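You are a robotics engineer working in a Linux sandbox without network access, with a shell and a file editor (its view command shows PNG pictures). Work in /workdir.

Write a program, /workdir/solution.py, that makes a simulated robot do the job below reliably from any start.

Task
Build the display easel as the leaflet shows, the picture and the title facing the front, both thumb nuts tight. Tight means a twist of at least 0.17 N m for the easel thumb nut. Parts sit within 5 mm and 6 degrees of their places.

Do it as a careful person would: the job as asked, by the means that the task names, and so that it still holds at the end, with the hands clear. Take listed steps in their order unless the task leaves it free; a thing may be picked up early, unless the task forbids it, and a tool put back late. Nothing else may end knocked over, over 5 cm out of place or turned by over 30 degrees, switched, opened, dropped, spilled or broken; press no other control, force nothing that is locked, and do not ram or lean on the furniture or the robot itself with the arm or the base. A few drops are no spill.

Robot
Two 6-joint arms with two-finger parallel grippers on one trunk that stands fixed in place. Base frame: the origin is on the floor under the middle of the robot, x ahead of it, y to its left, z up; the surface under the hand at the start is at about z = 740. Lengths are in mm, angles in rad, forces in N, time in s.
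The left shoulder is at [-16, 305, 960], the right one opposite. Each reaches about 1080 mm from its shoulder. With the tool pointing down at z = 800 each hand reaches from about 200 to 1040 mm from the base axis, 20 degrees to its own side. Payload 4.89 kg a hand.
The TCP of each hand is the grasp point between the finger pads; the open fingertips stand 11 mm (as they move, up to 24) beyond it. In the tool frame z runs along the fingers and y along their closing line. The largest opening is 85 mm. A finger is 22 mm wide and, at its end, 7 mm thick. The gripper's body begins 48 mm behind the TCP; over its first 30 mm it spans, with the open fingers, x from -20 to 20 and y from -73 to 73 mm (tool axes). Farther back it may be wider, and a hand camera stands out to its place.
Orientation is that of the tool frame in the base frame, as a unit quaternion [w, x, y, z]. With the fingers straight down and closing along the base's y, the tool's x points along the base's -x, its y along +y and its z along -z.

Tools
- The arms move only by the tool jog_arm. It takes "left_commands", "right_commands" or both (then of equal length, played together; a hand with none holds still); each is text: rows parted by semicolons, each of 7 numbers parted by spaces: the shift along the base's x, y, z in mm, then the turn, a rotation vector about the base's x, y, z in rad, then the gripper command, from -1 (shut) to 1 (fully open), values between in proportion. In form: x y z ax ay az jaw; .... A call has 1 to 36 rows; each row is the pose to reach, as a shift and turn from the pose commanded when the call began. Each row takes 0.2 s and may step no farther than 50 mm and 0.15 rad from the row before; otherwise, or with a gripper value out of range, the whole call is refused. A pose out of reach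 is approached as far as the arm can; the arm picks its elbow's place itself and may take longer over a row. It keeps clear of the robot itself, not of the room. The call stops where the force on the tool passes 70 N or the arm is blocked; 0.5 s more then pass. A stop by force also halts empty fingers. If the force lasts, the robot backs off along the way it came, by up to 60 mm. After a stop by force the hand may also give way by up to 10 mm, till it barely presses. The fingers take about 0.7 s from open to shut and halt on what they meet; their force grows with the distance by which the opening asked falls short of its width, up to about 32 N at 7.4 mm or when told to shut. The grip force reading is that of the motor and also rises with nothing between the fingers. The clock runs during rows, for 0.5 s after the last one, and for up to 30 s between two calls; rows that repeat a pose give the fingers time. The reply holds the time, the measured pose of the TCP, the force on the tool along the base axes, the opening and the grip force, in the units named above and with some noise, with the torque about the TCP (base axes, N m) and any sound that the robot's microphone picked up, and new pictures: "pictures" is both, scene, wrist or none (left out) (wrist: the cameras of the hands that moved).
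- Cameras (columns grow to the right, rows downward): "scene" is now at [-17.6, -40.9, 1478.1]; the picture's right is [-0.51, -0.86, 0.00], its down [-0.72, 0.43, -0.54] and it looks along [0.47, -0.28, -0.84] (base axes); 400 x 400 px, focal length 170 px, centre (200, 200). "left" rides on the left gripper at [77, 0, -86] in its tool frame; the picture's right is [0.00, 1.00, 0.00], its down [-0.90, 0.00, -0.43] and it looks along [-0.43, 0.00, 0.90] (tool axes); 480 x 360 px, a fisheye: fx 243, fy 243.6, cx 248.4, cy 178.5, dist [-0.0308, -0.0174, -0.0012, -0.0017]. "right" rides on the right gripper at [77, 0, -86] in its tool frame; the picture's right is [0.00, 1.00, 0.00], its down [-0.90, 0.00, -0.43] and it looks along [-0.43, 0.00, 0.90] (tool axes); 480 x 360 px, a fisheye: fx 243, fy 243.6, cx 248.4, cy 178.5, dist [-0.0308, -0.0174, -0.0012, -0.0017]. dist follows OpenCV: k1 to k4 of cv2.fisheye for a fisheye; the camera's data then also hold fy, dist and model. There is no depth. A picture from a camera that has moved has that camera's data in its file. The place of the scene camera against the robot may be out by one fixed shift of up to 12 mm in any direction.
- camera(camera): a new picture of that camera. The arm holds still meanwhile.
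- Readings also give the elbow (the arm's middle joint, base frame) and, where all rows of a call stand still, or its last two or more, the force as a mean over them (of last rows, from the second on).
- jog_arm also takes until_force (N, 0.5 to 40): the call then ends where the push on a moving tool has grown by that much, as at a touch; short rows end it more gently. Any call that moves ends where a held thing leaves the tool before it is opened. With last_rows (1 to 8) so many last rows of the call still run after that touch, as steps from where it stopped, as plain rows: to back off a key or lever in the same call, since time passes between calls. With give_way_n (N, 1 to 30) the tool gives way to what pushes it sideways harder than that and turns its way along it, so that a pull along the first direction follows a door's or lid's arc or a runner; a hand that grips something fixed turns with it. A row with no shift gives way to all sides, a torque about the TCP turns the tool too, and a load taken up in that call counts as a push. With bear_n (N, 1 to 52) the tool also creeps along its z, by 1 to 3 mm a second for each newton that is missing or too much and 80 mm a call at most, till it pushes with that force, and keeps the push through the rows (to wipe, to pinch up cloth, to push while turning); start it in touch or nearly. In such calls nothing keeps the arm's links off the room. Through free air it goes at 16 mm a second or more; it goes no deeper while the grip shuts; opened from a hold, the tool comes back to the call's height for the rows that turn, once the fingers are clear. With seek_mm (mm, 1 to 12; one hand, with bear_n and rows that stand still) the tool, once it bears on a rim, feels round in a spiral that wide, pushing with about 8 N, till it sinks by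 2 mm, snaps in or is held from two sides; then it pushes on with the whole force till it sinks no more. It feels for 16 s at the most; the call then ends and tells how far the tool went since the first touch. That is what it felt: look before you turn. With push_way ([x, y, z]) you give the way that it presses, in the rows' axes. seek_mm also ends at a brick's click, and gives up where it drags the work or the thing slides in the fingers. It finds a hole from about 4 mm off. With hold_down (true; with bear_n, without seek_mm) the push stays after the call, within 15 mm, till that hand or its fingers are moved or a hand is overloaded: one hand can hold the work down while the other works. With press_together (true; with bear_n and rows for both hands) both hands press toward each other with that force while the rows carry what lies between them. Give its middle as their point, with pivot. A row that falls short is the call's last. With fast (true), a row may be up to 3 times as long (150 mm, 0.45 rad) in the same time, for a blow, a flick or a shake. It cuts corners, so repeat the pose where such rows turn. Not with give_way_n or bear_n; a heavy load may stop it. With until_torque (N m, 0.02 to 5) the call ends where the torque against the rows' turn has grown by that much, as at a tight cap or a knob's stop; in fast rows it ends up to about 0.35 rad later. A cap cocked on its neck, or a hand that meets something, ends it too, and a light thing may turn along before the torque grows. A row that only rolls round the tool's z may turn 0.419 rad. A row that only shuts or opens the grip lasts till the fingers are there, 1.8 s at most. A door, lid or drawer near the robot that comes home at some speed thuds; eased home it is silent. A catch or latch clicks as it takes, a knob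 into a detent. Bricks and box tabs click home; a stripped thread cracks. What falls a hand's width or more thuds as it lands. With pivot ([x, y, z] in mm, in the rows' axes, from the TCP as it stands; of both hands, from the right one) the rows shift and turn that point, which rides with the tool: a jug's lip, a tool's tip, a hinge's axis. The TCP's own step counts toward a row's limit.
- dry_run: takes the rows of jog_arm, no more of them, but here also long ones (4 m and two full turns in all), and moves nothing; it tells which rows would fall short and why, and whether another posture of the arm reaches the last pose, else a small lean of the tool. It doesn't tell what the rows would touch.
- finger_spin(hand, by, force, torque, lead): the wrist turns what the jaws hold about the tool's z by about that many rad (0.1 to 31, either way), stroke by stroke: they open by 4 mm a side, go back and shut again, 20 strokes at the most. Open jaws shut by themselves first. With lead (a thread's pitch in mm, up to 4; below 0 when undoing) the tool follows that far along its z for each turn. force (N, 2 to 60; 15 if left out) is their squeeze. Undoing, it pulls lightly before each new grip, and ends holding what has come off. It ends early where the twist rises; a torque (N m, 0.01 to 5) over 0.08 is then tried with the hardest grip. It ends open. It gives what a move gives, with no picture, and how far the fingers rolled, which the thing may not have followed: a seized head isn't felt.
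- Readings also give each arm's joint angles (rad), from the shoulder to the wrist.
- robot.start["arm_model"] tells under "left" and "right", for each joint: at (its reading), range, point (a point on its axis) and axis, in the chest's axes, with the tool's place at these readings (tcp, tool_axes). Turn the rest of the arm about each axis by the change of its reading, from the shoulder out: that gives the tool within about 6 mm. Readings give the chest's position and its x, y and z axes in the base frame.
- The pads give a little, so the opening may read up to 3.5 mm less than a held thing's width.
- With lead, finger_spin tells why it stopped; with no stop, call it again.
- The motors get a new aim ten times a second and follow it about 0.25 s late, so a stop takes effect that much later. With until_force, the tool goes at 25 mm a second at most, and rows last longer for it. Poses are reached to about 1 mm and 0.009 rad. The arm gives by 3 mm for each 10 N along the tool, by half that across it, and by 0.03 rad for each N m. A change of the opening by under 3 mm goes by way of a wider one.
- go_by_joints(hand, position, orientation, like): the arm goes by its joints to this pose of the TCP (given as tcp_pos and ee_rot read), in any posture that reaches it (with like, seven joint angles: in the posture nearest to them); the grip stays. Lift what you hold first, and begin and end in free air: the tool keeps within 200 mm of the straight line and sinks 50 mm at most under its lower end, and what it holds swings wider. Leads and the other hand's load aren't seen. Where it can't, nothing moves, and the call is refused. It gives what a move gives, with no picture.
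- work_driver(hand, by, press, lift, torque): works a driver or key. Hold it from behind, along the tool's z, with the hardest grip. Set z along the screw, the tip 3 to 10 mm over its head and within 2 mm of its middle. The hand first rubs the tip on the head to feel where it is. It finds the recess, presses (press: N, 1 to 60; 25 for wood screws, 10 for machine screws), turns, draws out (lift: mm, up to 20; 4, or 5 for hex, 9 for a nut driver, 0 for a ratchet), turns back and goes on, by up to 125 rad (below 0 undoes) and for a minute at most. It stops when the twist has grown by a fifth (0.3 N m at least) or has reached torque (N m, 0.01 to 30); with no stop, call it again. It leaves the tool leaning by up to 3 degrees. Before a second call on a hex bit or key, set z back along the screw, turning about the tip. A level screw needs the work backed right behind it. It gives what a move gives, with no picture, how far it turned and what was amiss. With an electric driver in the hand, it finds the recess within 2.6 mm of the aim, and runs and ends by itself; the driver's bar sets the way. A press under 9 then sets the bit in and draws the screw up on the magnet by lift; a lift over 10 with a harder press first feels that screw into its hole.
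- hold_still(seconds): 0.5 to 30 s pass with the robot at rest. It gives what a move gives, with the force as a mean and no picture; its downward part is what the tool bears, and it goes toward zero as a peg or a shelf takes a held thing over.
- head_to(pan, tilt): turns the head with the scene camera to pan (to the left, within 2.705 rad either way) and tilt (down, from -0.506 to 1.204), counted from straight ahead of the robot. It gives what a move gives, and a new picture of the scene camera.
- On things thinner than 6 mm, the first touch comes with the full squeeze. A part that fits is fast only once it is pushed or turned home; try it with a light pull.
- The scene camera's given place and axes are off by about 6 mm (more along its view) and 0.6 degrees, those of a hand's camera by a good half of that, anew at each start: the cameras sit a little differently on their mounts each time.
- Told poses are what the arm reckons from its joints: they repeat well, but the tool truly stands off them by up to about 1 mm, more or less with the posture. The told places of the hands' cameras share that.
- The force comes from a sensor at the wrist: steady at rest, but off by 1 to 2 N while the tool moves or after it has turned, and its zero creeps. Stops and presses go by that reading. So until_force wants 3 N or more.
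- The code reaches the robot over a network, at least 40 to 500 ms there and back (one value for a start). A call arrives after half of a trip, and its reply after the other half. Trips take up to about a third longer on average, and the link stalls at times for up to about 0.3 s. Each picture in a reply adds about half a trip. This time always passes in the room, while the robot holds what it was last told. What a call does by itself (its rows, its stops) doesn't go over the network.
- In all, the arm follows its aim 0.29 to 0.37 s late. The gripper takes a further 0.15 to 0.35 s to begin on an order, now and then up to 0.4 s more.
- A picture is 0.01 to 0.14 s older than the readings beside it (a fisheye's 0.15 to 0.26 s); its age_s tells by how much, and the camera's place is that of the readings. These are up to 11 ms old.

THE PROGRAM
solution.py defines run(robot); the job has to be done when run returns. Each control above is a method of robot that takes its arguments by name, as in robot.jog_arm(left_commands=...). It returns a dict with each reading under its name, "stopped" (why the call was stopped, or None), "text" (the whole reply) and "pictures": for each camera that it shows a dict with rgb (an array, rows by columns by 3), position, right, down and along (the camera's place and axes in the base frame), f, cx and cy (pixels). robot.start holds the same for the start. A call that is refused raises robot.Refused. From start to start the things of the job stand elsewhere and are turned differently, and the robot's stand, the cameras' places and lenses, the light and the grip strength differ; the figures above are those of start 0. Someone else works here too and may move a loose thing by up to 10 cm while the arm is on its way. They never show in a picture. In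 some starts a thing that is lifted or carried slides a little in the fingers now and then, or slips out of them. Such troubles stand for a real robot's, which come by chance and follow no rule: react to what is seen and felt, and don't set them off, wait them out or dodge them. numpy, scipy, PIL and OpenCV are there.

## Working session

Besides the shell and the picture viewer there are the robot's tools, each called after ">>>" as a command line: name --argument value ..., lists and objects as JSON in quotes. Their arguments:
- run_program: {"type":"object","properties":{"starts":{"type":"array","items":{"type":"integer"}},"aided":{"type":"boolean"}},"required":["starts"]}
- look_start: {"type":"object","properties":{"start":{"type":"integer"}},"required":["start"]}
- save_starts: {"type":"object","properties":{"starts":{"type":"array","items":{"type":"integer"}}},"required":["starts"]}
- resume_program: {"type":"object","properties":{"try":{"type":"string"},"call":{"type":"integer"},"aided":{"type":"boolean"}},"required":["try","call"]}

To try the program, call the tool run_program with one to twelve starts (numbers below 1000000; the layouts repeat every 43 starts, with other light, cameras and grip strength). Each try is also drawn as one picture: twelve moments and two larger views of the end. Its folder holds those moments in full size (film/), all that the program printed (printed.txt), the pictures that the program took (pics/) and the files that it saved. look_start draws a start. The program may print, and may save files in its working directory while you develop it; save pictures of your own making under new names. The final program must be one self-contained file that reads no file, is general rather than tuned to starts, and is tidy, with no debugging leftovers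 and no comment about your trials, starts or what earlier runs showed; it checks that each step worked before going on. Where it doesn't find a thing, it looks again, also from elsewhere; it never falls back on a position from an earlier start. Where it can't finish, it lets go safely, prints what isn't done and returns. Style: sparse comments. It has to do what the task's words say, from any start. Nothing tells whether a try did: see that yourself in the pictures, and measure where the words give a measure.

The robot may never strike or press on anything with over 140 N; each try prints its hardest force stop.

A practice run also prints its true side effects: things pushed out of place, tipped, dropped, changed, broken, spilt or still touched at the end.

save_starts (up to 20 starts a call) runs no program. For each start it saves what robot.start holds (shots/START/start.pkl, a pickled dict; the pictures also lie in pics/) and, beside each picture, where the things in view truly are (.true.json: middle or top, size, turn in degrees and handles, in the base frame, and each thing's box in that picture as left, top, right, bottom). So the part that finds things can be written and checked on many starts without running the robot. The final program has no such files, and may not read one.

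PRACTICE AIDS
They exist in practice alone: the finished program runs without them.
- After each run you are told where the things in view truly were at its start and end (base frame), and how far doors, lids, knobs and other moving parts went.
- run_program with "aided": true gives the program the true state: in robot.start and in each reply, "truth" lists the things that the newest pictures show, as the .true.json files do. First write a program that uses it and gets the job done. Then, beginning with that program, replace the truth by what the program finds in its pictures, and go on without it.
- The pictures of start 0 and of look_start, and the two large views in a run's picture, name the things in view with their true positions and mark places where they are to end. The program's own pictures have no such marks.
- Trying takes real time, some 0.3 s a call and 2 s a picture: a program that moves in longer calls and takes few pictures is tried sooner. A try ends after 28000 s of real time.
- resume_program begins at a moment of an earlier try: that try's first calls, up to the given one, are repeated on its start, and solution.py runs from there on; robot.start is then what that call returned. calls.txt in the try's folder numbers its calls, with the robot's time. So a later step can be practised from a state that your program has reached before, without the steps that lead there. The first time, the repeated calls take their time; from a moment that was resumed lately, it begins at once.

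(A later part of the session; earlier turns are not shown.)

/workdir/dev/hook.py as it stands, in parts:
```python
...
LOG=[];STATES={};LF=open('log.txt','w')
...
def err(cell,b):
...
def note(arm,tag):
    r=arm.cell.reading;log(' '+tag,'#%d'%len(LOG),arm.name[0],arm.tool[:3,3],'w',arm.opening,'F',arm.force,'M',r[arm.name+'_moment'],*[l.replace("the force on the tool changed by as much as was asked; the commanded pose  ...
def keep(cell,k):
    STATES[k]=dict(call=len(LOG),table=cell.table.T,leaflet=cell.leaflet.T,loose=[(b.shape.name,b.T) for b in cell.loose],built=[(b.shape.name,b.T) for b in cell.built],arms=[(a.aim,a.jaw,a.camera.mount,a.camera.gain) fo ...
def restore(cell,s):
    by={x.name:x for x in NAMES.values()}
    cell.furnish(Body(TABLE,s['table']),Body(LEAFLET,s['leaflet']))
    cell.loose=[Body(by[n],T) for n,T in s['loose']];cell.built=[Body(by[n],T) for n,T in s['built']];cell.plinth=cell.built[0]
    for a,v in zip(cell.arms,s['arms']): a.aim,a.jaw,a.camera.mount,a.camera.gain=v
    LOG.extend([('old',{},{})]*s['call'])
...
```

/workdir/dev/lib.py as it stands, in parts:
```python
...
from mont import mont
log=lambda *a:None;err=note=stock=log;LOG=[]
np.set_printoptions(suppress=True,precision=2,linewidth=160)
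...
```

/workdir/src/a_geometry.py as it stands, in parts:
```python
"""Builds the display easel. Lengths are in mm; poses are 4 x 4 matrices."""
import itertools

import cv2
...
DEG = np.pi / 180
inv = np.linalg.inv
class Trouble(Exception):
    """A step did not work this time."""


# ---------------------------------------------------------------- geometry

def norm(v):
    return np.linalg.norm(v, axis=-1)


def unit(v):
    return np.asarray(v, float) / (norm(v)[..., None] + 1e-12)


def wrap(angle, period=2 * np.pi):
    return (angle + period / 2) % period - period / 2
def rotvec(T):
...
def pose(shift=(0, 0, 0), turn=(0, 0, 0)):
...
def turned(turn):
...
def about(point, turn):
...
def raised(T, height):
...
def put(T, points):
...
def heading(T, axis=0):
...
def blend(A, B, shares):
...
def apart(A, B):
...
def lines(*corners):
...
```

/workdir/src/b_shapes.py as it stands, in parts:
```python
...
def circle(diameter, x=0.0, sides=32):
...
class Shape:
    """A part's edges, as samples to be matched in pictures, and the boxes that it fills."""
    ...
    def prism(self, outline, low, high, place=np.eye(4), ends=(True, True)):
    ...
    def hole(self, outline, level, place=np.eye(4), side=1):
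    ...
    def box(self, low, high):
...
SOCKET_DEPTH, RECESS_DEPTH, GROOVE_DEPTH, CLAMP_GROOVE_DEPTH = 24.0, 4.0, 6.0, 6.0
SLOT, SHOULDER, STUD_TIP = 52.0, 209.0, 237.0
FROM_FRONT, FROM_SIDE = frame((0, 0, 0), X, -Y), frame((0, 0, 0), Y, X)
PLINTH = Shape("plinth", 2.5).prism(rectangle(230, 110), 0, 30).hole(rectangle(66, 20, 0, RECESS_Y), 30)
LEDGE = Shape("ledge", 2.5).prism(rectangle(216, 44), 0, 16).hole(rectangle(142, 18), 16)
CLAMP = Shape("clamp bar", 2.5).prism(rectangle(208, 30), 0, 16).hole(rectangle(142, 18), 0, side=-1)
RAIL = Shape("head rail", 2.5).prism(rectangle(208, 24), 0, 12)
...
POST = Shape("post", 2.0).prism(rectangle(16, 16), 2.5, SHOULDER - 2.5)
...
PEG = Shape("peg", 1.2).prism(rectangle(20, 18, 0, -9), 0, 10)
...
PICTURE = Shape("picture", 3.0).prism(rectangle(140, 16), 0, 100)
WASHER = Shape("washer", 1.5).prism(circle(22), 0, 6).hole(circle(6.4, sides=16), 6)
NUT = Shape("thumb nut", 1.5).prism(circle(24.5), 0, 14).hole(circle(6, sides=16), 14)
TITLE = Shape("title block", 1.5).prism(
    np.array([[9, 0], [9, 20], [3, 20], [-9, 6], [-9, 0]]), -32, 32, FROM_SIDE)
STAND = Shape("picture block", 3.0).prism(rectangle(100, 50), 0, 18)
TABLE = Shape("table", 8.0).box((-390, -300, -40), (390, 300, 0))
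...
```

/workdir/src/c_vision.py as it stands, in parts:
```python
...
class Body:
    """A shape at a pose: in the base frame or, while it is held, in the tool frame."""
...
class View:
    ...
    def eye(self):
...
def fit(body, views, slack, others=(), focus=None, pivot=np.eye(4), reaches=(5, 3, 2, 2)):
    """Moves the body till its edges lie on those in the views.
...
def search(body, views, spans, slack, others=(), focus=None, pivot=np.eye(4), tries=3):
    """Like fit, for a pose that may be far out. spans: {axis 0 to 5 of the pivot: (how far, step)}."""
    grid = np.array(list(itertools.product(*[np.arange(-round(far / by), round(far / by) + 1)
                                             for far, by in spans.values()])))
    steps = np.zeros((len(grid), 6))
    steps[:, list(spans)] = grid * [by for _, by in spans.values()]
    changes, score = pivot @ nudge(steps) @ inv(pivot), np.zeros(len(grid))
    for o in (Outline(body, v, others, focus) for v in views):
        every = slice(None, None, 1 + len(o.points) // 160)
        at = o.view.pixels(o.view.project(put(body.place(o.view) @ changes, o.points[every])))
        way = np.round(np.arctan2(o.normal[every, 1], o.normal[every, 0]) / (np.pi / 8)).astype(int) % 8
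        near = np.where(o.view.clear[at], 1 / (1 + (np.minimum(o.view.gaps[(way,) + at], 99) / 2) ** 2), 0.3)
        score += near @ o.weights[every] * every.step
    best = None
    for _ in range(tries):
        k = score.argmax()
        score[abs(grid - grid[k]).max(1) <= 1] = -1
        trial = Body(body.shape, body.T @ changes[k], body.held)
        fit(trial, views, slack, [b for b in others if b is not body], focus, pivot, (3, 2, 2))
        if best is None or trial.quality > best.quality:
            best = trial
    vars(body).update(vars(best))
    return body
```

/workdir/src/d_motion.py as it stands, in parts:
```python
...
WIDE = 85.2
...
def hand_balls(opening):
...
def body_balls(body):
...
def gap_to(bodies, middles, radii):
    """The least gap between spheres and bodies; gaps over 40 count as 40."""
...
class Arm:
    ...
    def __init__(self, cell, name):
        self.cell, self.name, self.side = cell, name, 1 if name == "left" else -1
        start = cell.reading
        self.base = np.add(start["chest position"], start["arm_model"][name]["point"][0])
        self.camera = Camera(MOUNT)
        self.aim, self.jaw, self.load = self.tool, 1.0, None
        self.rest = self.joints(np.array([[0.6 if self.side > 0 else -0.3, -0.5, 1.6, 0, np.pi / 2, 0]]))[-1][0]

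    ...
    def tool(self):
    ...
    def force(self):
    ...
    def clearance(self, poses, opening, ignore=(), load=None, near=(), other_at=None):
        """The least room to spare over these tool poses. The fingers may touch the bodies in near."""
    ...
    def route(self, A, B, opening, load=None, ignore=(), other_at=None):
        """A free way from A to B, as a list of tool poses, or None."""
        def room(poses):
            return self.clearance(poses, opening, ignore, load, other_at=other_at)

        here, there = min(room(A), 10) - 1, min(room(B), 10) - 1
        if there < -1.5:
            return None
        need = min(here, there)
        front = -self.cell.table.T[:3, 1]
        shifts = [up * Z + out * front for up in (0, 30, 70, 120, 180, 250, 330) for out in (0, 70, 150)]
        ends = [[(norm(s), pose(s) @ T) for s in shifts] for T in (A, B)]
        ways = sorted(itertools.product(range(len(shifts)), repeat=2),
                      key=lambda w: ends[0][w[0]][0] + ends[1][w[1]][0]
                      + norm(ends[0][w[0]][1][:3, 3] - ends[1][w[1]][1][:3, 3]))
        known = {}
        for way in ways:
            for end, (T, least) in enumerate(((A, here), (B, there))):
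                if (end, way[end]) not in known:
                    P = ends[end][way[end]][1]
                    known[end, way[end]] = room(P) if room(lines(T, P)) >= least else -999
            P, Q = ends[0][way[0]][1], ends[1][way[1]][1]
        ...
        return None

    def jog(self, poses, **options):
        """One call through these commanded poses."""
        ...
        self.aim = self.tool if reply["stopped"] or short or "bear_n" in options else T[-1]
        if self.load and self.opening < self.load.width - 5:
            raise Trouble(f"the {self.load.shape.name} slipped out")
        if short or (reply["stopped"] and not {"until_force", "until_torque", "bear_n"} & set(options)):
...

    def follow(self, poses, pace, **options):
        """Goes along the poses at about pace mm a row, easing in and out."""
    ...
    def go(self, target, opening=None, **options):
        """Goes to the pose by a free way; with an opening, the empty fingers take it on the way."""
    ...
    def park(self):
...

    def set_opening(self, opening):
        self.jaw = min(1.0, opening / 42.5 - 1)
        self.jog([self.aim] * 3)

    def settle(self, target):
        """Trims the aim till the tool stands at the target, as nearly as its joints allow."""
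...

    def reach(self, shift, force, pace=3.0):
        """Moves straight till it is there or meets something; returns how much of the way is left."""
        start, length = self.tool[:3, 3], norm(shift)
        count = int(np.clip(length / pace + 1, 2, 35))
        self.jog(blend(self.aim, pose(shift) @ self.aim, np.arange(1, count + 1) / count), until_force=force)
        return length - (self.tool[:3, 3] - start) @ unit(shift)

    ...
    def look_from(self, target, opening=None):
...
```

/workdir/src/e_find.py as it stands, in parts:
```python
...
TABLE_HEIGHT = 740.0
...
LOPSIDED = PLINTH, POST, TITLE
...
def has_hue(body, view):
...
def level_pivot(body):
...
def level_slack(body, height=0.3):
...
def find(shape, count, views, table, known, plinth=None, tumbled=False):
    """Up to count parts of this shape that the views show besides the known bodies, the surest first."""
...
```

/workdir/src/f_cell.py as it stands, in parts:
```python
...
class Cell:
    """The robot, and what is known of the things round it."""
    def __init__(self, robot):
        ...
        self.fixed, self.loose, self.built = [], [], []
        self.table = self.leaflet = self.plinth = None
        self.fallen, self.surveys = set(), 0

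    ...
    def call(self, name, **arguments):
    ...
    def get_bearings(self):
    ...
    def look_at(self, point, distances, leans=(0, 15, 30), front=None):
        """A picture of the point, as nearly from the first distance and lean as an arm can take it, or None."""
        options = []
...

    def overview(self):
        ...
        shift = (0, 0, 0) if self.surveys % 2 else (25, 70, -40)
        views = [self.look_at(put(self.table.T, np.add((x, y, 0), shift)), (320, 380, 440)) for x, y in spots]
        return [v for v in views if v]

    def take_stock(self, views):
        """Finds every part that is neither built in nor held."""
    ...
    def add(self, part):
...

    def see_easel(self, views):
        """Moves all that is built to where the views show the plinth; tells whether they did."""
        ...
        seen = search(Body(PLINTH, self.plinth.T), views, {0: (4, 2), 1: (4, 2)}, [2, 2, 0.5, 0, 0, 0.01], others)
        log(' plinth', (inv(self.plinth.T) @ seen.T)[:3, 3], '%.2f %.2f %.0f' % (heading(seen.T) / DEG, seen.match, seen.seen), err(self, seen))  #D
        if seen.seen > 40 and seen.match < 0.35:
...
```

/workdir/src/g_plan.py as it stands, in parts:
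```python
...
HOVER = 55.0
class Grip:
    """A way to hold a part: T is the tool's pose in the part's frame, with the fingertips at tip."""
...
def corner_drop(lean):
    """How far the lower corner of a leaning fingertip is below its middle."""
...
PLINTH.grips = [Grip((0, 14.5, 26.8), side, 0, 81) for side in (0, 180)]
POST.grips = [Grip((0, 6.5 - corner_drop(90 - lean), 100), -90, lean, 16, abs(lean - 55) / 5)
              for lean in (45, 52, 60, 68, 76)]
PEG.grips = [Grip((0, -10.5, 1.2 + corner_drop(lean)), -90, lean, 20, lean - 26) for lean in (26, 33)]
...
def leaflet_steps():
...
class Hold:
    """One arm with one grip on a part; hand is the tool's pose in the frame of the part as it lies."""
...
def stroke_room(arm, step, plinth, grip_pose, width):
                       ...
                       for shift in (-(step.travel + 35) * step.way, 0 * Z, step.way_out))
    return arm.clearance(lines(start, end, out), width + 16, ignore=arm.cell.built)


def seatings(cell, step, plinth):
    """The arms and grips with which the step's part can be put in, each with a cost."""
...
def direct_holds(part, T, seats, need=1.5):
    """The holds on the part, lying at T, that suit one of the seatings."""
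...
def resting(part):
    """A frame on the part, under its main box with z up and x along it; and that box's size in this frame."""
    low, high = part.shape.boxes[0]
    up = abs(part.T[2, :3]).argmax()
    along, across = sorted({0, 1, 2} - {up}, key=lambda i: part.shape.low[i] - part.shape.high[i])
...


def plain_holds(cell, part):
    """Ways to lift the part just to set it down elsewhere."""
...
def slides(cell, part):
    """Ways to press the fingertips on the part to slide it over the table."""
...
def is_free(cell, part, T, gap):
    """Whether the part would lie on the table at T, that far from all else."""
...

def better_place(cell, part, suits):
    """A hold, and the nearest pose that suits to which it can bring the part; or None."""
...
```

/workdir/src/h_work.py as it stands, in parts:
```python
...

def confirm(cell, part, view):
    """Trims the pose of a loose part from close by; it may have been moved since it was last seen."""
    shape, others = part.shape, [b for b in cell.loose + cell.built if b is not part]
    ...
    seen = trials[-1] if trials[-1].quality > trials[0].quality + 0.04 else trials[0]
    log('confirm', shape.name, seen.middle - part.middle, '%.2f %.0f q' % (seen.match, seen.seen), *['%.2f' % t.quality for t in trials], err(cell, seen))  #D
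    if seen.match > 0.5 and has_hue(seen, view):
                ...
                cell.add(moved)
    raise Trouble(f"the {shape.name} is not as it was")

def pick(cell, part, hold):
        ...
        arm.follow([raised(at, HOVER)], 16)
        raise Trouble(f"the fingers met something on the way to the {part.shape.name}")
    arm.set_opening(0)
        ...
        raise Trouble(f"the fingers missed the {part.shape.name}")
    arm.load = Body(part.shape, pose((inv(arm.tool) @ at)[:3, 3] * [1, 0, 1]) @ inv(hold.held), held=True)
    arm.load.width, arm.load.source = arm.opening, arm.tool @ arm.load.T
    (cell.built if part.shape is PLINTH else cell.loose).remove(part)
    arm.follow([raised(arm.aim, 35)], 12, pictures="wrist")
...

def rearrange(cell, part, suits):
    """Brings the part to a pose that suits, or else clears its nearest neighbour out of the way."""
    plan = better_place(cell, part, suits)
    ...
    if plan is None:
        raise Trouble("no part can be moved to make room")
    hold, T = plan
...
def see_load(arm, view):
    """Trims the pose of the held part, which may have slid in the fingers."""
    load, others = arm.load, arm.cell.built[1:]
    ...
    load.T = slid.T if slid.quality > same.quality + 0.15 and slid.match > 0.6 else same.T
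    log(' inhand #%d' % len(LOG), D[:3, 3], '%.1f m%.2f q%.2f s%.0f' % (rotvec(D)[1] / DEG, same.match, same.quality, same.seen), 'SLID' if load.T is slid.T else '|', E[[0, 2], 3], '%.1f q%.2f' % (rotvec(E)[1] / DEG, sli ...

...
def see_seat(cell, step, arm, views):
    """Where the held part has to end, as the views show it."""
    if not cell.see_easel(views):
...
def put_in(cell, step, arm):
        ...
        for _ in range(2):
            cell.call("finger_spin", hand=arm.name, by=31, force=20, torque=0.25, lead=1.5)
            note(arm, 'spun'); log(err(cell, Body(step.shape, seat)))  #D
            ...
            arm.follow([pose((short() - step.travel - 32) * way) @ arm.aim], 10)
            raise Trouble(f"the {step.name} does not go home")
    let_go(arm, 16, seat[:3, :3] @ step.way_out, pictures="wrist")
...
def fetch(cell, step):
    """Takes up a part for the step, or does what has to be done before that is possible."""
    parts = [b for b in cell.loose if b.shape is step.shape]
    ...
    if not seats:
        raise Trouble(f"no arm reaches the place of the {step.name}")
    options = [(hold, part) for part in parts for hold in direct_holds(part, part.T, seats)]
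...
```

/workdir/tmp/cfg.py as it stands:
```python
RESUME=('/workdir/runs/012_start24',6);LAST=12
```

View /workdir/tmp/a.png

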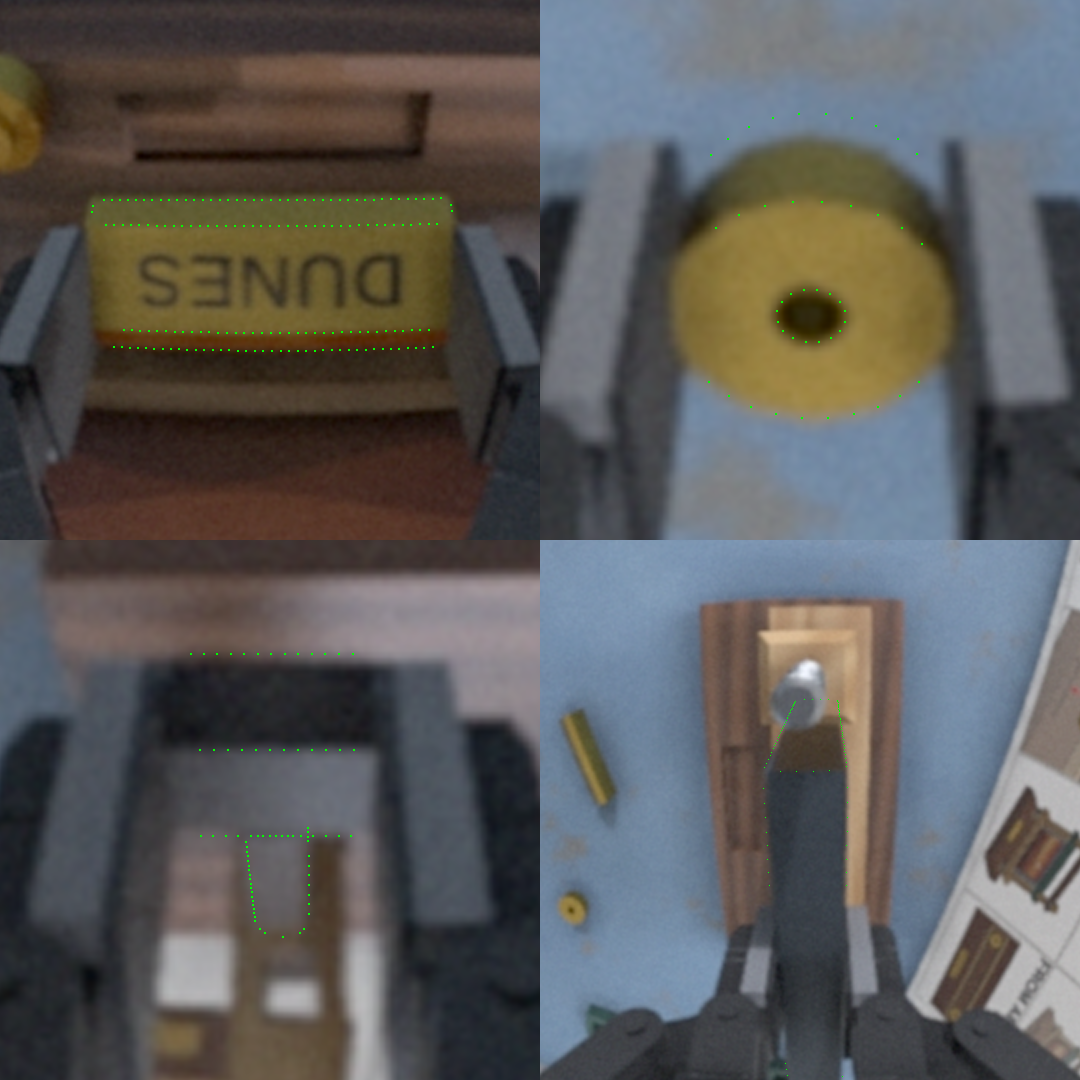

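```bash
cd /workdir && python3 - <<'E'
import re
def sub(f,a,b):
    s=open(f).read();assert s.count(a)==1,(f,a,s.count(a));open(f,'w').write(s.replace(a,b))
sub('src/a_geometry.py',"import itertools\n","import contextlib\nimport itertools\n")
sub('src/b_shapes.py','NUT = Shape("thumb nut", 1.5).prism(circle(24.5), 0, 14).hole(circle(6, sides=16), 14)','NUT = Shape("thumb nut", 1.5).prism(circle(24.5), 4, 14).hole(circle(6, sides=16), 14).box((-6, -6, 0), (6, 6, 4))')
sub('src/b_shapes.py','SLOT, SHOULDER, STUD_TIP = 52.0, 209.0, 237.0','SLOT, SHOULDER, STUD_TIP, THREAD, PITCH = 52.0, 209.0, 237.0, 6.2, 1.0')
sub('src/c_vision.py','''    vars(body).update(vars(best))
    return body
''','''    vars(body).update(vars(best))
    return body


def refit(body, views, spans, slack, others=(), pivot=np.eye(4), doubt=0.08):
    """A copy of the body as the views show it: far from where it was only if that fits clearly better."""
    others = [b for b in others if b is not body]
    near = fit(Body(body.shape, body.T, body.held), views, slack, others, pivot=pivot, reaches=(3, 2, 2))
    far = search(Body(body.shape, body.T, body.held), views, spans, slack, others, pivot=pivot)
    return far if far.quality > near.quality + doubt and far.seen > 0.5 * near.seen else near
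''')
sub('src/d_motion.py','''    def reach(self, shift, force, pace=3.0):''','''    def reach(self, shift, force, pace=3.0, **options):''')
sub('src/d_motion.py','''np.arange(1, count + 1) / count), until_force=force)''','''np.arange(1, count + 1) / count), until_force=force, **options)''')
sub('src/f_cell.py','''        """A picture of the point, as nearly from the first distance and lean as an arm can take it, or None."""''','''        """A picture of the point, as nearly from the first distance and lean as an arm can take it."""''')
sub('src/f_cell.py','''        return None

    def overview''','''        raise Trouble("no arm can look there")

    def overview''')
sub('src/f_cell.py','''        views = [self.look_at(put(self.table.T, np.add((x, y, 0), shift)), (320, 380, 440)) for x, y in spots]
        return [v for v in views if v]
''','''        views = []
        for x, y in spots:
            with contextlib.suppress(Trouble):
                views.append(self.look_at(put(self.table.T, np.add((x, y, 0), shift)), (320, 380, 440)))
        return views
''')
s=open('src/f_cell.py').read()
s=s[:s.index('    def see_easel')]+'''    def shift_easel(self, T):
        change = T @ inv(self.plinth.T)
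        for body in self.built:
            body.T = change @ body.T

    def see_easel(self, views, load=None):
        """Moves all that is built to where the views show the plinth."""
        others = self.built[1:] + self.loose + ([load] if load else [])
        seen = refit(Body(PLINTH, self.site), views, {0: (6, 2), 1: (6, 2)}, [1.5, 1.5, 0.1, 0, 0, 0.003], others)
        log(' plinth', (inv(self.site) @ seen.T)[:3, 3], '%.2f %.2f %.0f' % (heading(inv(self.site) @ seen.T) / DEG, seen.match, seen.seen), err(self, seen))  #D
        if seen.seen > 40 and seen.match > 0.45:
            self.shift_easel(seen.T)
        elif seen.seen > 40 and seen.match < 0.3:
            self.site = None
            raise Trouble("the plinth is not where it was")

    def find_easel(self):
        """Measures where the plinth stands from two sides."""
        views = [self.look_at(put(self.plinth.T, (x, 0, 30)), (300, 360, 420), (30, 15, 40, 0)) for x in (70, -70)]
        others = self.built[1:] + self.loose
        seen = refit(self.plinth, views, {0: (8, 2), 1: (8, 2), 5: (3 * DEG, DEG)}, [3, 3, 0, 0, 0, 0.03], others)
        if seen.match < 0.5:
            seen = next(iter(find(PLINTH, 1, views, self.table, [self.leaflet])), None)
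            if seen is None:
                raise Trouble("the plinth is not to be seen")
        log('site %.2f %.0f' % (seen.match, seen.seen), err(self, seen))  #D
        self.shift_easel(seen.T)
        self.site = seen.T
'''
s=s.replace("self.table = self.leaflet = self.plinth = None","self.table = self.leaflet = self.plinth = self.site = None")
open('src/f_cell.py','w').write(s)

sub('src/g_plan.py','''POST.grips = [Grip((0, 6.5 - corner_drop(90 - lean), 100), -90, lean, 16, abs(lean - 55) / 5)
              for lean in (45, 52, 60, 68, 76)]''','''POST.grips = [Grip(put(turned(side * DEG * Z), (corner_drop(90 - lean) - 6.5, 0, 100)), side, lean, 16, abs(lean - 55) / 5)
              for side in (-90, 0, 180) for lean in (45, 52, 60, 68, 76)]''')
sub('src/g_plan.py','''    return arm.clearance(lines(start, end, out), width + 16, ignore=arm.cell.built)
''','''    room = arm.clearance(lines(start, end, out), width + 16, ignore=arm.cell.built)
    if step.shape is NUT:
        hand = hand_balls(width + 16)
        spun = end @ turned(np.arange(12)[:, None] * np.pi / 6 * Z)
        room = min(room, gap_to(arm.cell.fixed, put(spun, hand[:, :3]), hand[:, 3] + 5))
    return room
''')
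s=open('src/g_plan.py').read()
a=s.index('def better_place');
s=s[:a]+'''def free_places(cell, part):
    """Poses at which the part could lie on the table, the nearest first."""
    sink = put(part.T, part.shape.corners)[:, 2].min() - TABLE_HEIGHT
    moves = np.array(list(itertools.product(range(-600, 601, 25), range(-425, 426, 25),
                                            range(-180, 180, 60 if part.shape in (WASHER, NUT) else 20))))
    moves = moves[(abs(moves[:, :2] + put(inv(cell.table.T), part.middle)[:2]) < TABLE.high[:2] - 40).all(1)]
    effort = norm(moves[:, :2]) + abs(moves[:, 2]) * (0.8 if norm(part.shape.high) > 90 else 0.3)
    for x, y, yaw in moves[effort.argsort()[:4000]]:
        T = pose(cell.table.T[:3, :3] @ (x, y, -sink * (sink > 4))) @ about(part.middle, yaw * DEG * Z) @ part.T
        if is_free(cell, part, T, 4 if part.shape is PLINTH else 10):
            yield T


def better_place(cell, part, suits):
    """A hold, and the nearest pose that suits to which it can bring the part; or None."""
    holds = []
    for group in (plain_holds(cell, part), slides(cell, part) if part.shape not in (PLINTH, PICTURE) else []):
        for arm in cell.arms:
            holds += sorted((h for h in group if h.arm is arm), key=lambda h: h.cost)[:5]
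    holds.sort(key=lambda h: h.cost)
    for T in free_places(cell, part) if holds else ():
        can_slide = (not holds[-1].grip and apart(part.T, T)[1] < 0.9 and part.T[2, 3] - T[2, 3] < 1
                     and is_free(cell, part, lines(part.T, T), 0))
        if (holds[0].grip or can_slide) and suits(T):
            for hold in (h for h in holds if h.grip or can_slide):
                at = T @ hold.hand
                poses = [at, raised(at, HOVER)] if hold.grip else lines(part.T @ hold.hand, at, raised(at, HOVER))
                if hold.arm.clearance(poses, hold.opening, ignore=[part], near=[cell.table]) > 2.5:
                    return hold, T
    return None
'''
open('src/g_plan.py','w').write(s)
E
cat > src/h_hand.py <<'E'

# ---------------------------------------------------------------- handling

def confirm(cell, part, view):
    """Trims the pose of a loose part from close by; it may have been moved since it was last seen."""
    shape, others = part.shape, [b for b in cell.loose + cell.built if b is not part]
    middle = put(part.T, np.mean(shape.boxes[0], 0))
    trials = [Body(shape, about(middle, flip * Z) @ part.T) for flip in ((0, np.pi) if shape in LOPSIDED else (0,))]
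    trials = [refit(t, [view], {0: (6, 1.5), 1: (6, 1.5)}, level_slack(part), others, level_pivot(t), 0.02)
              for t in trials]
    seen = trials[-1] if trials[-1].quality > trials[0].quality + 0.04 else trials[0]
    log('confirm #%d' % len(LOG), shape.name, seen.middle - part.middle, '%.2f %.0f q' % (seen.match, seen.seen), *['%.2f' % t.quality for t in trials], err(cell, seen))  #D
    if seen.match > 0.5 and has_hue(seen, view):
        part.T = seen.T
        if seen is trials[0]:
            return
    else:
        known = [cell.leaflet] + [b for b in others if b.shape is not STAND or shape is not PICTURE]
        found = find(shape, 1, [view], cell.table, known, None if shape is PLINTH else cell.plinth, shape in cell.fallen)
        if shape is PLINTH:
            part.T = found[0].T if found else part.T
        else:
            cell.loose.remove(part)
            for moved in found:
                cell.add(moved)
    raise Trouble(f"the {shape.name} is not as it was")


def see_load(arm, view):
    """Trims the pose of the held part, which may have slid in the fingers."""
    load, others = arm.load, arm.cell.built[1:]
    pivot = inv(load.T) @ pose(15 * Z)
    swing = min(0.08, 2.5 / norm(load.shape.high - load.shape.middle))
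    same = fit(Body(load.shape, load.T, True), [view], [0.6, 0.3, 0.5, 0.002, 0.1 * swing, 0.002], others,
               pivot=pivot, reaches=(3, 2, 2))
    turns = {} if load.shape in (WASHER, NUT) and same.match > 0.7 else {4: (0.25, swing)}
    slid = search(Body(load.shape, load.T, True), [view], {0: (9, 1.5), 2: (9, 1.5), **turns},
                  [3, 0.3, 3, 0.002, swing, 0.002], others, pivot=pivot)
    D, E = (pose(-15 * Z) @ b.T @ inv(load.T) @ pose(15 * Z) for b in (same, slid))  #D
    HELD.append((len(LOG), arm.name, load.shape.name, load.T, load.first))  #D
    doubt = 0.25 if load.shape in (WASHER, NUT, PEG, TITLE) else 0.12
    load.T = slid.T if slid.quality > same.quality + doubt and slid.match > 0.6 and same.seen > 25 else same.T
    log(' inhand #%d' % len(LOG), D[:3, 3], '%.1f q%.2f s%.0f' % (rotvec(D)[1] / DEG, same.quality, same.seen), 'SLID' if load.T is slid.T else '|', E[[0, 2], 3], '%.1f q%.2f' % (rotvec(E)[1] / DEG, slid.quality), err(arm.cell, Body(load.shape, arm.tool @ load.T)))  #D


def grasp(cell, part, hold, way_out):
    """Goes the last of the way to the part and shuts the fingers on it."""
    arm, at = hold.arm, part.T @ hold.hand
    arm.settle(pose(way_out) @ at)
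    fault = "met something on the way to" if arm.reach(-way_out, 6) > 2.5 else None
    if not fault:
        arm.set_opening(0, pictures="wrist")
        note(arm, 'shut')  #D
        seen = refit(part, [arm.view()], {0: (max(part.shape.high - part.shape.middle), 1.5)}, [2, 2, 0.3, 0, 0, 0.02],
                     cell.loose + cell.built, resting(part)[0], 0.15)
        if not -3.6 < arm.opening - hold.grip.width < 2 or apart(seen.T, part.T)[0] > 6:
            log(' missed', seen.middle - part.middle, seen.quality)  #D
            arm.set_opening(max(hold.opening, arm.opening + 8))
            fault = "missed"
    if fault:
        arm.follow([pose(way_out) @ at, raised(pose(way_out) @ at, 30)], 16)
        raise Trouble(f"the fingers {fault} the {part.shape.name}")
    arm.load = Body(part.shape, pose((inv(arm.tool) @ at)[:3, 3] * [1, 0, 1]) @ inv(hold.held), held=True)
    arm.load.width, arm.load.source, arm.load.grip = arm.opening, arm.tool @ arm.load.T, hold.grip
    arm.load.first = len(LOG), arm.load.T  #D


def pick(cell, part, hold):
    arm = hold.arm
    confirm(cell, part, arm.look_from(raised(part.T @ hold.hand, HOVER), hold.opening))
    drop = min(resting(part)[1][2], 24) + 5
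    arm.follow([raised(part.T @ hold.hand, drop)], 16)
    grasp(cell, part, hold, drop * Z)
    (cell.built if part.shape is PLINTH else cell.loose).remove(part)
    arm.follow([raised(arm.aim, 35)], 12, pictures="wrist")
    see_load(arm, arm.view())


def let_go(arm, play, way_out, **options):
    arm.aim, arm.load = arm.tool, None
    arm.set_opening(arm.opening + play)
    arm.follow([pose(way_out) @ arm.aim], 14, **options)


def set_down(cell, arm, T, play=12):
    part = Body(arm.load.shape, T)
    see_load(arm, arm.look_from(raised(T, 35) @ inv(arm.load.T)))
    arm.follow([raised(T, 22) @ inv(arm.load.T)], 12)
    if arm.reach(-23 * Z, 5, 2) > 9:
        arm.follow([raised(arm.aim, 25)], 12)
        raise Trouble(f"something lies where the {part.shape.name} was to be set down")
    note(arm, 'down')  #D
    if part.shape is PLINTH:
        cell.plinth, cell.built, cell.site = part, [part], None
    else:
        cell.add(part)
    let_go(arm, play, HOVER * Z)


def put_back(cell, arm):
    """Lays the held part on the table, as near as can be to where it came from."""
    for T in free_places(cell, Body(arm.load.shape, arm.load.source)):
        at = T @ inv(arm.load.T)
        if arm.clearance([at, raised(at, HOVER)], min(WIDE, arm.opening + 8), near=[cell.table]) > 2:
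            return set_down(cell, arm, T, 8)
    raise Trouble(f"there is no room to lay the {arm.load.shape.name} down")


def slide(cell, part, hold, T):
    arm = hold.arm
    confirm(cell, part, arm.look_from(raised(part.T @ hold.hand, HOVER), hold.opening))
    arm.follow([raised(part.T @ hold.hand, 8)], 16)
    push = max(1.0, arm.force[2] + 6)
    arm.reach(-16 * Z, 5, 1.5)
    note(arm, 'touch')  #D
    end = T @ inv(part.T) @ arm.aim
    count = int(np.clip(apart(arm.aim, end)[0] / 6, 12, 34))
    arm.jog(blend(arm.aim, end, np.r_[0, np.linspace(0, 1, count)]), bear_n=push, push_way=[0, 0, -1])
    note(arm, 'slid')  #D
    part.T = T
    arm.follow([raised(arm.aim, HOVER)], 16)


def rearrange(cell, part, suits):
    """Brings the part to a pose that suits, or else clears its nearest neighbour out of the way."""
    plan = better_place(cell, part, suits)
    spheres = body_balls(part)
    neighbours = [b for b in cell.loose if b is not part and b.shape not in (PICTURE, STAND)]
    neighbours.sort(key=lambda b: norm(spheres[:, :3] - b.middle).min())
    while plan is None and neighbours:
        part = neighbours.pop(0)
        plan = better_place(cell, part, lambda T: norm(spheres[:, :3] - put(T, part.shape.middle)).min() > 230)
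    if plan is None:
        raise Trouble("no part can be moved to make room")
    hold, T = plan
    log('rearrange', part.shape.name, hold.arm.name, 'carry' if hold.grip else 'slide', put(T, part.shape.middle) - part.middle, rotvec(T @ inv(part.T)) / DEG)  #D
    if hold.grip:
        pick(cell, part, hold)
        set_down(cell, hold.arm, T, hold.opening - hold.grip.width)
    else:
        slide(cell, part, hold, T)


def look_for_fallen(cell, shape, point):
    cell.fallen.add(shape)
    view = cell.look_at([*point[:2], TABLE_HEIGHT], (320, 380, 440), (15, 30, 0))
    for part in find(shape, 1, [view], cell.table, [cell.leaflet] + cell.loose + cell.built, cell.plinth, True):
        log('fallen', part.middle, part.T[2, :3], err(cell, part))  #D
        cell.add(part)
E
rm src/h_work.py
cat > src/i_build.py <<'E'

# ---------------------------------------------------------------- building

TIGHT = 0.2
# Where to try a part that does not go in at once: widening rings round the aim.
DABS = [(0.0, 0.0)] + [(r * np.sin(a * DEG), r * np.cos(a * DEG)) for r, first in ((1.3, 0), (2.3, 30))
                       for a in np.add(first, (0, 180, 60, 240, 120, 300))]
# The built part that a part has to meet, and the offset of that one which is mere play.
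GUIDES = {PEG: (POST, 0.0), PICTURE: (LEDGE, 0.0), CLAMP: (PICTURE, 0.4), WASHER: (RAIL, 1.0), NUT: (WASHER, 0.3)}


def see_seat(cell, step, arm, views):
    """Where the held part has to end, as the views show it."""
    cell.see_easel(views, arm.load)
    seat = cell.plinth.T @ step.seat
    if step.shape in GUIDES:
        shape, play = GUIDES[step.shape]
        guide = min((b for b in cell.built if b.shape is shape), key=lambda b: norm(b.middle - seat[:3, 3]))
        slack = [1, 0.2, 0, 0, 0, 0] if shape is POST else [1.5, 1.5, 0.1, 0, 0, 0 if shape is WASHER else 0.015]
        spans = {0: (1, 1)} if shape is POST else {0: (5, 1), 1: (5, 1)}
        seen = refit(guide, views, spans, slack, cell.built + [arm.load], doubt=0.15)
        offset = put(seen.T @ inv(guide.T), seat[:3, 3])[:2] - seat[:2, 3]
        log(' guide', offset @ seat[:2, :2], '%.2f %.0f' % (seen.match, seen.seen), err(cell, seen))  #D
        if seen.match > 0.5 and seen.seen > 15:
            seat[:2, 3] += unit(offset) * max(0.0, norm(offset) - play)
    return seat


def put_in(cell, step, arm):
    """Takes the held part to its seat, or a nut to the start of its thread; returns the seat."""
    def hand(gap, aside=0 * X):
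        return seat @ pose(aside - gap * step.way) @ inv(arm.load.T)

    def short():
        return ((step.shape.corners - put(inv(seat) @ arm.tool @ arm.load.T, step.shape.corners)) @ step.way).max()

    seat, views = cell.plinth.T @ step.seat, []
    overhead = -arm.load.T[0, :3] * [1, 1, 0]
    looks = {WASHER: (60 * overhead, 24 * overhead), NUT: (60 * overhead, 24 * overhead), LEDGE: (-60 * Y, 0 * Y),
             PICTURE: (-50 * Y, 0 * Y), CLAMP: (-50 * Y, 0 * Y), RAIL: (-40 * Y, 0 * Y)}
    for gap, aside in zip((28, 12), looks.get(step.shape, (0 * Y, 0 * Y))):
        target = hand(step.travel + gap, aside)
        if views and apart(arm.tool, target)[1] < 0.1:
            arm.follow([hand(step.travel + 28, aside), target], 14, pictures="wrist")
        else:
            arm.go(target, pictures="wrist")
        views.append(arm.view())
        see_load(arm, views[-1])
        seat = see_seat(cell, step, arm, views)
        if not usable(cell, step, arm):
            raise Trouble(f"the {step.name} has slid too far in the fingers")
    way, across = seat[:3, :3] @ step.way, np.array([X, np.cross(X, step.way)])
    gap, end = step.travel + 4, THREAD if step.shape is NUT else 0.0
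    for dab in DABS[:3] if step.travel > 40 else DABS:
        start = hand(gap, dab @ across)
        arm.follow([start], 8)
        arm.settle(start)
        miss = seat[:3, :3].T @ (arm.tool[:3, 3] - start[:3, 3])  #D
        arm.reach((gap - end + 1.3) * way, 6, 1.5, pictures="wrist")
        if step.shape not in (WASHER, NUT):
            see_load(arm, arm.view())
        log(' dab', np.array(dab), 'miss', miss, 'short %.1f' % short(), (inv(seat) @ arm.tool @ arm.load.T)[:3, 3], arm.opening, bool(cell.reading['stopped']), err(cell, Body(step.shape, seat)))  #D
        if short() - end < np.clip((step.travel - end) / 2, 0, 4.5):
            return seat
        gap = short() + 5 if step.travel > 40 else max(step.travel, short()) + 4
        arm.follow([hand(short(), dab @ across), hand(gap, dab @ across)], 8)
    arm.follow([hand(gap), hand(step.travel + 28)], 10)
    raise Trouble(f"the {step.name} does not go home")


def usable(cell, step, arm):
    """Whether the part can be put in as it now sits in the fingers."""
    load = arm.load
    if load.shape is not step.shape or load.grip not in step.shape.grips:
        return False
    shift, turn = apart(inv(load.T), load.grip.T)
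    if shift < 2 and turn < 0.02:
        return True
    hand = hand_balls(load.width + 16)
    rooms = []
    for grip in (load.grip.T, inv(load.T)):
        poses = lines(*(cell.plinth.T @ pose(-gap * step.way) @ step.seat @ grip for gap in (step.travel + 28, 0)))
        rooms.append(gap_to(cell.built, put(poses, hand[:, :3]), hand[:, 3]))
    log(' usable? %.1f %.1f' % (shift, turn / DEG), np.array(rooms))  #D
    return (shift < 12 and turn < 0.3 and rooms[1] > min(rooms[0] - 2, 2)
            and stroke_room(arm, step, cell.plinth.T, inv(load.T), load.width) > 1)


def try_twist(arm):
    """Grips the nut, turns it on till it resists, and returns the twist that it bore."""
    def moment():
        return np.mean([arm.jog([arm.aim])[arm.name + "_moment"][2] for _ in range(3)])

    arm.set_opening(0)
    arm.jog(arm.aim @ turned(np.arange(1, 37)[:, None] * 0.015 * Z), until_torque=TIGHT + 0.04)
    loaded = moment()
    arm.set_opening(38)
    return loaded - moment()


def tighten(cell, step, arm):
    """Starts the nut on its thread, runs it down with the post held upright, and proves that it is tight."""
    def spin(by, **options):
        reply = cell.call("finger_spin", hand=arm.name, by=by, force=20, lead=PITCH * np.sign(by), **options)
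        note(arm, 'spun')  #D
        arm.aim = arm.tool
        arm.set_opening(38)
        arm.follow([raised(home, 2)], 33)
        return reply

    home = cell.plinth.T @ step.seat @ arm.load.grip.T
    arm.follow([pose((home[:3, 3] - arm.aim[:3, 3]) * [1, 1, 0]) @ arm.aim], 3)
    arm.load = None
    for _ in range(3):
        arm.set_opening(0)
        arm.jog(arm.aim @ turned(np.linspace(0, 1.2, 11)[:, None] * Z), bear_n=max(1.0, arm.unladen[2] + 6))
        rolled = 0.0
        for _ in range(7):
            reply = spin(12, torque=TIGHT + 0.02)
            rolled += reply["fingers rolled"]
            if "nothing" in (reply["stopped"] or ""):
                return False
            if reply["stopped"] and rolled > 4 * THREAD / PITCH:
                for _ in range(3):
                    twist = try_twist(arm)
                    log(' twist %.3f' % twist)  #D
                    if twist > TIGHT:
                        print(f"{step.name}: bears a twist of {twist:.2f} N m")
                        return True
            elif reply["stopped"] and rolled < 8:
                spin(-rolled - 3)
                break
    return False


def inspect(cell, step, seat, views):
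    """The step's part as the views show it at its seat, or None; and whether it is home."""
    shape, axis = step.shape, int(abs(step.way).argmax())
    swing = min(0.03, 2 / norm(shape.high - shape.middle))
    slack = [1.5, 1.5, 1.5, swing, swing, 0 if shape in (WASHER, NUT) else swing]
    spans = {0: (3, 1.5), 1: (3, 1.5), axis: (12, 1.5)}
    seen = refit(Body(shape, seat), views, spans, slack, cell.built, pose(shape.middle), 0.2)
    shift, turn = apart(seen.T @ pose(shape.middle), seat @ pose(shape.middle))
    log(' seen #%d' % len(LOG), put(inv(seat), seen.middle) - shape.middle, rotvec(inv(seat) @ seen.T) / DEG, '%.2f %.0f' % (seen.match, seen.seen), err(cell, Body(shape, seat)))  #D
    if seen.match < 0.45:
        return None, False
    return seen, shift < 3.5 and turn < 5 * DEG


def is_home(cell, step, seat, arm, grip, views):
    """Checks the part after it was let go. One that sits wrongly is taken out again, a lost one looked for."""
    part, home = inspect(cell, step, seat, views) if views else (None, False)
    if not home:
        views = [cell.look_at(put(seat, step.shape.middle), (200, 260, 320), leans, cell.plinth.T)
                 for leans in ((55, 45, 35), (25, 35, 15))]
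        cell.see_easel(views)
        part, home = inspect(cell, step, cell.plinth.T @ step.seat, views)
    if part is None:
        look_for_fallen(cell, step.shape, seat[:3, 3])
    elif not home and step.shape is not NUT:
        way_out = seat[:3, :3] @ step.way_out
        arm.go(pose(way_out) @ part.T @ grip.T, grip.width + 16)
        grasp(cell, part, Hold(arm, grip, grip.T, grip.width + 16, 0), way_out)
        arm.load.source = cell.source
        arm.follow([pose(seat[:3, :3] @ step.way * -(step.travel + 28)) @ arm.aim], 8)
    return home


def fetch(cell, step):
    """Takes up a part for the step, or does what has to be done before that is possible."""
    parts = [b for b in cell.loose if b.shape is step.shape]
    if not parts:
        return cell.take_stock(cell.overview())
    seats = list(seatings(cell, step, cell.plinth.T))
    if not seats:
        raise Trouble(f"no arm reaches the place of the {step.name}")
    options = [(hold, part) for part in parts for hold in direct_holds(part, part.T, seats)]
    if options:
        hold, part = min(options, key=lambda o: o[0].cost)
        pick(cell, part, hold)
    else:
        rearrange(cell, parts[0], lambda T: any(direct_holds(parts[0], T, seats, 9)))


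def advance(cell, step):
    """Does the next thing that the step needs; tells whether the step is done."""
    if cell.site is None:
        cell.find_easel()
    arm = next((a for a in cell.arms if a.load), None)
    if arm is None:
        fetch(cell, step)
        return False
    arm.load.tries += 1
    if arm.load.tries > 2 or not usable(cell, step, arm):
        put_back(cell, arm)
        return False
    seat, grip, cell.source = cell.plinth.T @ step.seat, arm.load.grip, arm.load.source
    try:
        seat = put_in(cell, step, arm)
    except Slip as slip:
        if norm(slip.point[:2] - seat[:2, 3]) > 40 or step.shape is NUT:
            raise
        print(f"{step.name}: {slip}")
        log('SLIP at seat')  #D
    tight = step.shape is not NUT or tighten(cell, step, arm)
    arm.aim, arm.load = arm.tool, None
    arm.set_opening(grip.width + 16)
    arm.follow([pose(seat[:3, :3] @ step.way_out) @ arm.aim], 14, pictures="wrist")
    if not is_home(cell, step, seat, arm, grip, [arm.view()]):
        return False
    if not tight:
        raise Stuck(f"the {step.name} does not get tight")
    cell.built.append(Body(step.shape, cell.plinth.T @ step.seat))
    return True


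def place_plinth(cell, steps):
    """Works toward a plinth that faces the robot, with every step within reach; tells whether it does."""
    def suits(T):
        return T[:3, 1] @ cell.table.T[:3, 1] > 0.7 and all(any(seatings(cell, step, T)) for step in steps)

    for arm in (a for a in cell.arms if a.load):
        put_back(cell, arm)
    if not cell.built:
        cell.take_stock(cell.overview())
        return False
    confirm(cell, cell.plinth, cell.look_at(cell.plinth.middle - 60 * cell.table.T[:3, 1], (210, 260, 320)))
    if suits(cell.plinth.T):
        cell.site = cell.plinth.T
        return True
    rearrange(cell, cell.plinth, lambda T: all(suits(T @ pose(shift)) for shift in (0 * X, 4 * (X + Y), -4 * (X + Y))))
    return False
E
cat > src/y_run.py <<'E'

# ---------------------------------------------------------------- the job

def persist(cell, name, attempt):
    """Repeats the attempt till it reports success, looking round again after what goes wrong."""
    last, troubles = None, 0
    for _ in range(30):
        try:
            trouble, last = last, None
            if isinstance(trouble, Slip) and trouble.shape is not PLINTH:
                look_for_fallen(cell, trouble.shape, trouble.point)
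            elif trouble and troubles % 3 == 0:
                cell.take_stock(cell.overview())
            if attempt():
                return
        except Trouble as trouble:
            print(f"{name}: {trouble}")
            log('TROUBLE', trouble, '#%d' % len(LOG))  #D
            last, troubles = trouble, troubles + 1
            if troubles > 9:
                break
    raise Stuck(f"the {name} could not be put in its place")


def stand_clear(cell):
    for arm in cell.arms:
        with contextlib.suppress(Trouble):
            if arm.load:
                put_back(cell, arm)
    for arm in cell.arms:
        with contextlib.suppress(Trouble):
            if cell.table and apart(arm.tool, arm.rest)[0] > 20:
                arm.park()


def run(robot):
    cell, steps = Cell(robot), leaflet_steps()
    try:
        cell.get_bearings()
        persist(cell, "plinth", lambda: place_plinth(cell, steps))
        while steps:
            keep(cell, 13 - len(steps), steps[0].name)  #D
            persist(cell, steps[0].name, lambda: advance(cell, steps[0]))
            steps.pop(0)
        print("The easel is built.")
    except (Stuck, Trouble) as reason:
        print(f"Stopped: {reason}. Not done: {', '.join(step.name for step in steps)}.")
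        log('GIVE UP', reason)  #D
    stand_clear(cell)
E
python3 - <<'E'
def sub(f,a,b):
    s=open(f).read();assert s.count(a)==1,(f,a,s.count(a));open(f,'w').write(s.replace(a,b))
sub('src/a_geometry.py','''    """A step did not work this time."""
''','''    """A step did not work this time."""


class Slip(Trouble):
    """A held part has left the fingers."""

    def __init__(self, shape, point):
        super().__init__(f"the {shape.name} slipped out of the fingers")
        self.shape, self.point = shape, point


class Stuck(Exception):
    """The job cannot be finished."""
''')
sub('src/d_motion.py','''            raise Trouble(f"the {self.load.shape.name} slipped out")''','''            lost, self.load = self.load, None
            raise Slip(lost.shape, put(self.tool, lost.middle))''')
sub('src/d_motion.py','''        if self.load and self.opening < self.load.width - 5:''','''        if self.load and reply["stopped"] and "force" not in reply["stopped"] and "bear_n" not in options:
            note(self, 'STOP')  #D
            self.cell.call("hold_still", seconds=1)
        if self.load and self.opening < self.load.width - 5:''')
sub('src/d_motion.py','''    def set_opening(self, opening):
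        self.jaw = min(1.0, opening / 42.5 - 1)
        self.jog([self.aim] * 3)''','''    def set_opening(self, opening, **options):
        self.jaw = min(1.0, opening / 42.5 - 1)
        self.jog([self.aim] * 3, **options)''')
sub('src/d_motion.py','''        start, length = self.tool[:3, 3], norm(shift)''','''        start, length, self.unladen = self.tool[:3, 3], norm(shift), self.force''')
sub('src/d_motion.py','''self.aim, self.jaw, self.load = self.tool, 1.0, None''','''self.aim, self.jaw, self.load, self.unladen = self.tool, 1.0, None, self.force''')
sub('src/h_hand.py','''    push = max(1.0, arm.force[2] + 6)
''','')
sub('src/h_hand.py','bear_n=push,','bear_n=max(1.0, arm.unladen[2] + 6),\n           ')
sub('src/h_hand.py','''    arm.load = Body(part.shape, pose((inv(arm.tool) @ at)[:3, 3] * [1, 0, 1]) @ inv(hold.held), held=True)
    arm.load.width, arm.load.source, arm.load.grip = arm.opening, arm.tool @ arm.load.T, hold.grip
''','''    arm.load = Load(part.shape, pose((inv(arm.tool) @ at)[:3, 3] * [1, 0, 1]) @ inv(hold.held), arm, hold.grip)
''')
sub('src/h_hand.py','''def confirm(''','''class Load(Body):
    """A part in the fingers; source is where it was taken from."""

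    def __init__(self, shape, T, arm, grip):
        super().__init__(shape, T, held=True)
        self.width, self.source, self.grip, self.tries = arm.opening, arm.tool @ T, grip, 0


def confirm(''')
sub('src/g_plan.py','''    low, high = part.shape.boxes[0]
    up =''','''    low, high = (NUT.low, NUT.high) if part.shape is NUT else part.shape.boxes[0]
    up =''')
sub('dev/hook.py',"def keep(cell,k):\n","HELD=[]\ndef keep(cell,k,name=''):\n    log('==',k,name,'call',len(LOG),'t',cell.reading['time_s'])\n")
sub('dev/hook.py',"STATES[k]=dict(call=len(LOG),","STATES[k]=dict(call=len(LOG),site=cell.site,")
sub('dev/hook.py',"cell.plinth=cell.built[0]\n","cell.plinth=cell.built[0];cell.site=s['site']\n")
sub('dev/lib.py',"err=note=stock=log;LOG=[]","err=note=stock=keep=log;LOG=[];HELD=[]")
E
cat > dev/x3.py <<'E'
_run=run;_clear=stand_clear
def stand_clear(cell):
    keep(cell,13,'end');_clear(cell)
    if 'truth' in cell.robot.start:
        with contextlib.suppress(Trouble):
            cell.look_at(put(cell.plinth.T,(0,0,120)),(300,360,420),(55,45,35),cell.plinth.T)
def run(robot):
  try:
    if not RESUME: return _run(robot)
    cell=Cell(robot);first=RESUME[1];restore(cell,pickle.load(open(RESUME[0]+'/log.pkl','rb'))[2][first])
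    for k,step in list(enumerate(leaflet_steps()))[first:LAST+1]:
        keep(cell,k,step.name);persist(cell,step.name,lambda:advance(cell,step))
    stand_clear(cell)
  except Stuck as e: log('GIVE UP',e)
  finally: pickle.dump((robot.start,LOG,STATES,HELD),open('log.pkl','wb'))
E
echo "RESUME=None;LAST=12" > tmp/cfg.py; dev/build.sh dev/hook.py tmp/cfg.py dev/x3.py; cat dev/fake.py; df -h . | tail -1; du -sh runs/013*
```

```text
1834 solution.py
from lib import *
from layouts import things
from ba import truth_bodies
R=pickle.load(open('/workdir/tmp/tables.pkl','rb'))
class Fake:
    class Refused(Exception): pass
    def __init__(s,k): s.start=start(k)
def cell_for(k):
    c=Cell(Fake(k));c.furnish(Body(TABLE,R[k][0]),Body(LEAFLET,R[k][1]));c.loose=truth_bodies(things(k))
    c.plinth=c.loose.pop(0);c.built=[c.plinth];c.under=lambda p:[c.table]
    if c.plinth.T[:3,1]@c.table.T[:3,1]<0: c.plinth.T=c.plinth.T@turned(np.pi*Z)
    return c
if __name__=='__main__':
  import time;t=time.time()
  for k in eval(sys.argv[1]):
    c=cell_for(k);o=[]
    for st in leaflet_steps():
        S=seatings(c,st);P=[b for b in c.loose if b.shape is st.shape]
        H=[(best_hold(p,p.T,S),p) for p in P];ok=[h for h in H if h[0]]
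        a=''.join(sorted({x[0].name[0] for x in S}))
        if ok: h,p=min(ok,key=lambda h:h[0].cost);o.append(f'{a:>2}:{h.arm.name[0].upper()}')
        elif P:
            p=P[0];t1=time.time()
            try:
                if not S: raise Trouble()
                h,T=better_place(c,p,S);d=c.table.T[:3,:3].T@(put(T,p.shape.middle)-p.middle);r=f"{'c' if h.grip else 's'}{h.arm.name[0]}{d[0]:.0f},{d[1]:.0f},{rotvec(T@inv(p.T))[2]/DEG:.0f}"
            except Trouble: r='FAIL'
            o.append(f'{st.shape.name[-4:]}#{r}'+(f'({time.time()-t1:.0f}s)' if time.time()-t1>3 else ''))
        else: p=None;o.append(f'{a:>2}:?')
        if p: c.loose.remove(p)
        c.built.append(Body(st.shape,c.plinth.T@st.seat))
    print('%2d'%k,*[x for x in o if '#' in x],flush=True)
  print(time.time()-t)
/dev/vda        252G  1.7G   80G   3% /
38M	runs/013_start24
```

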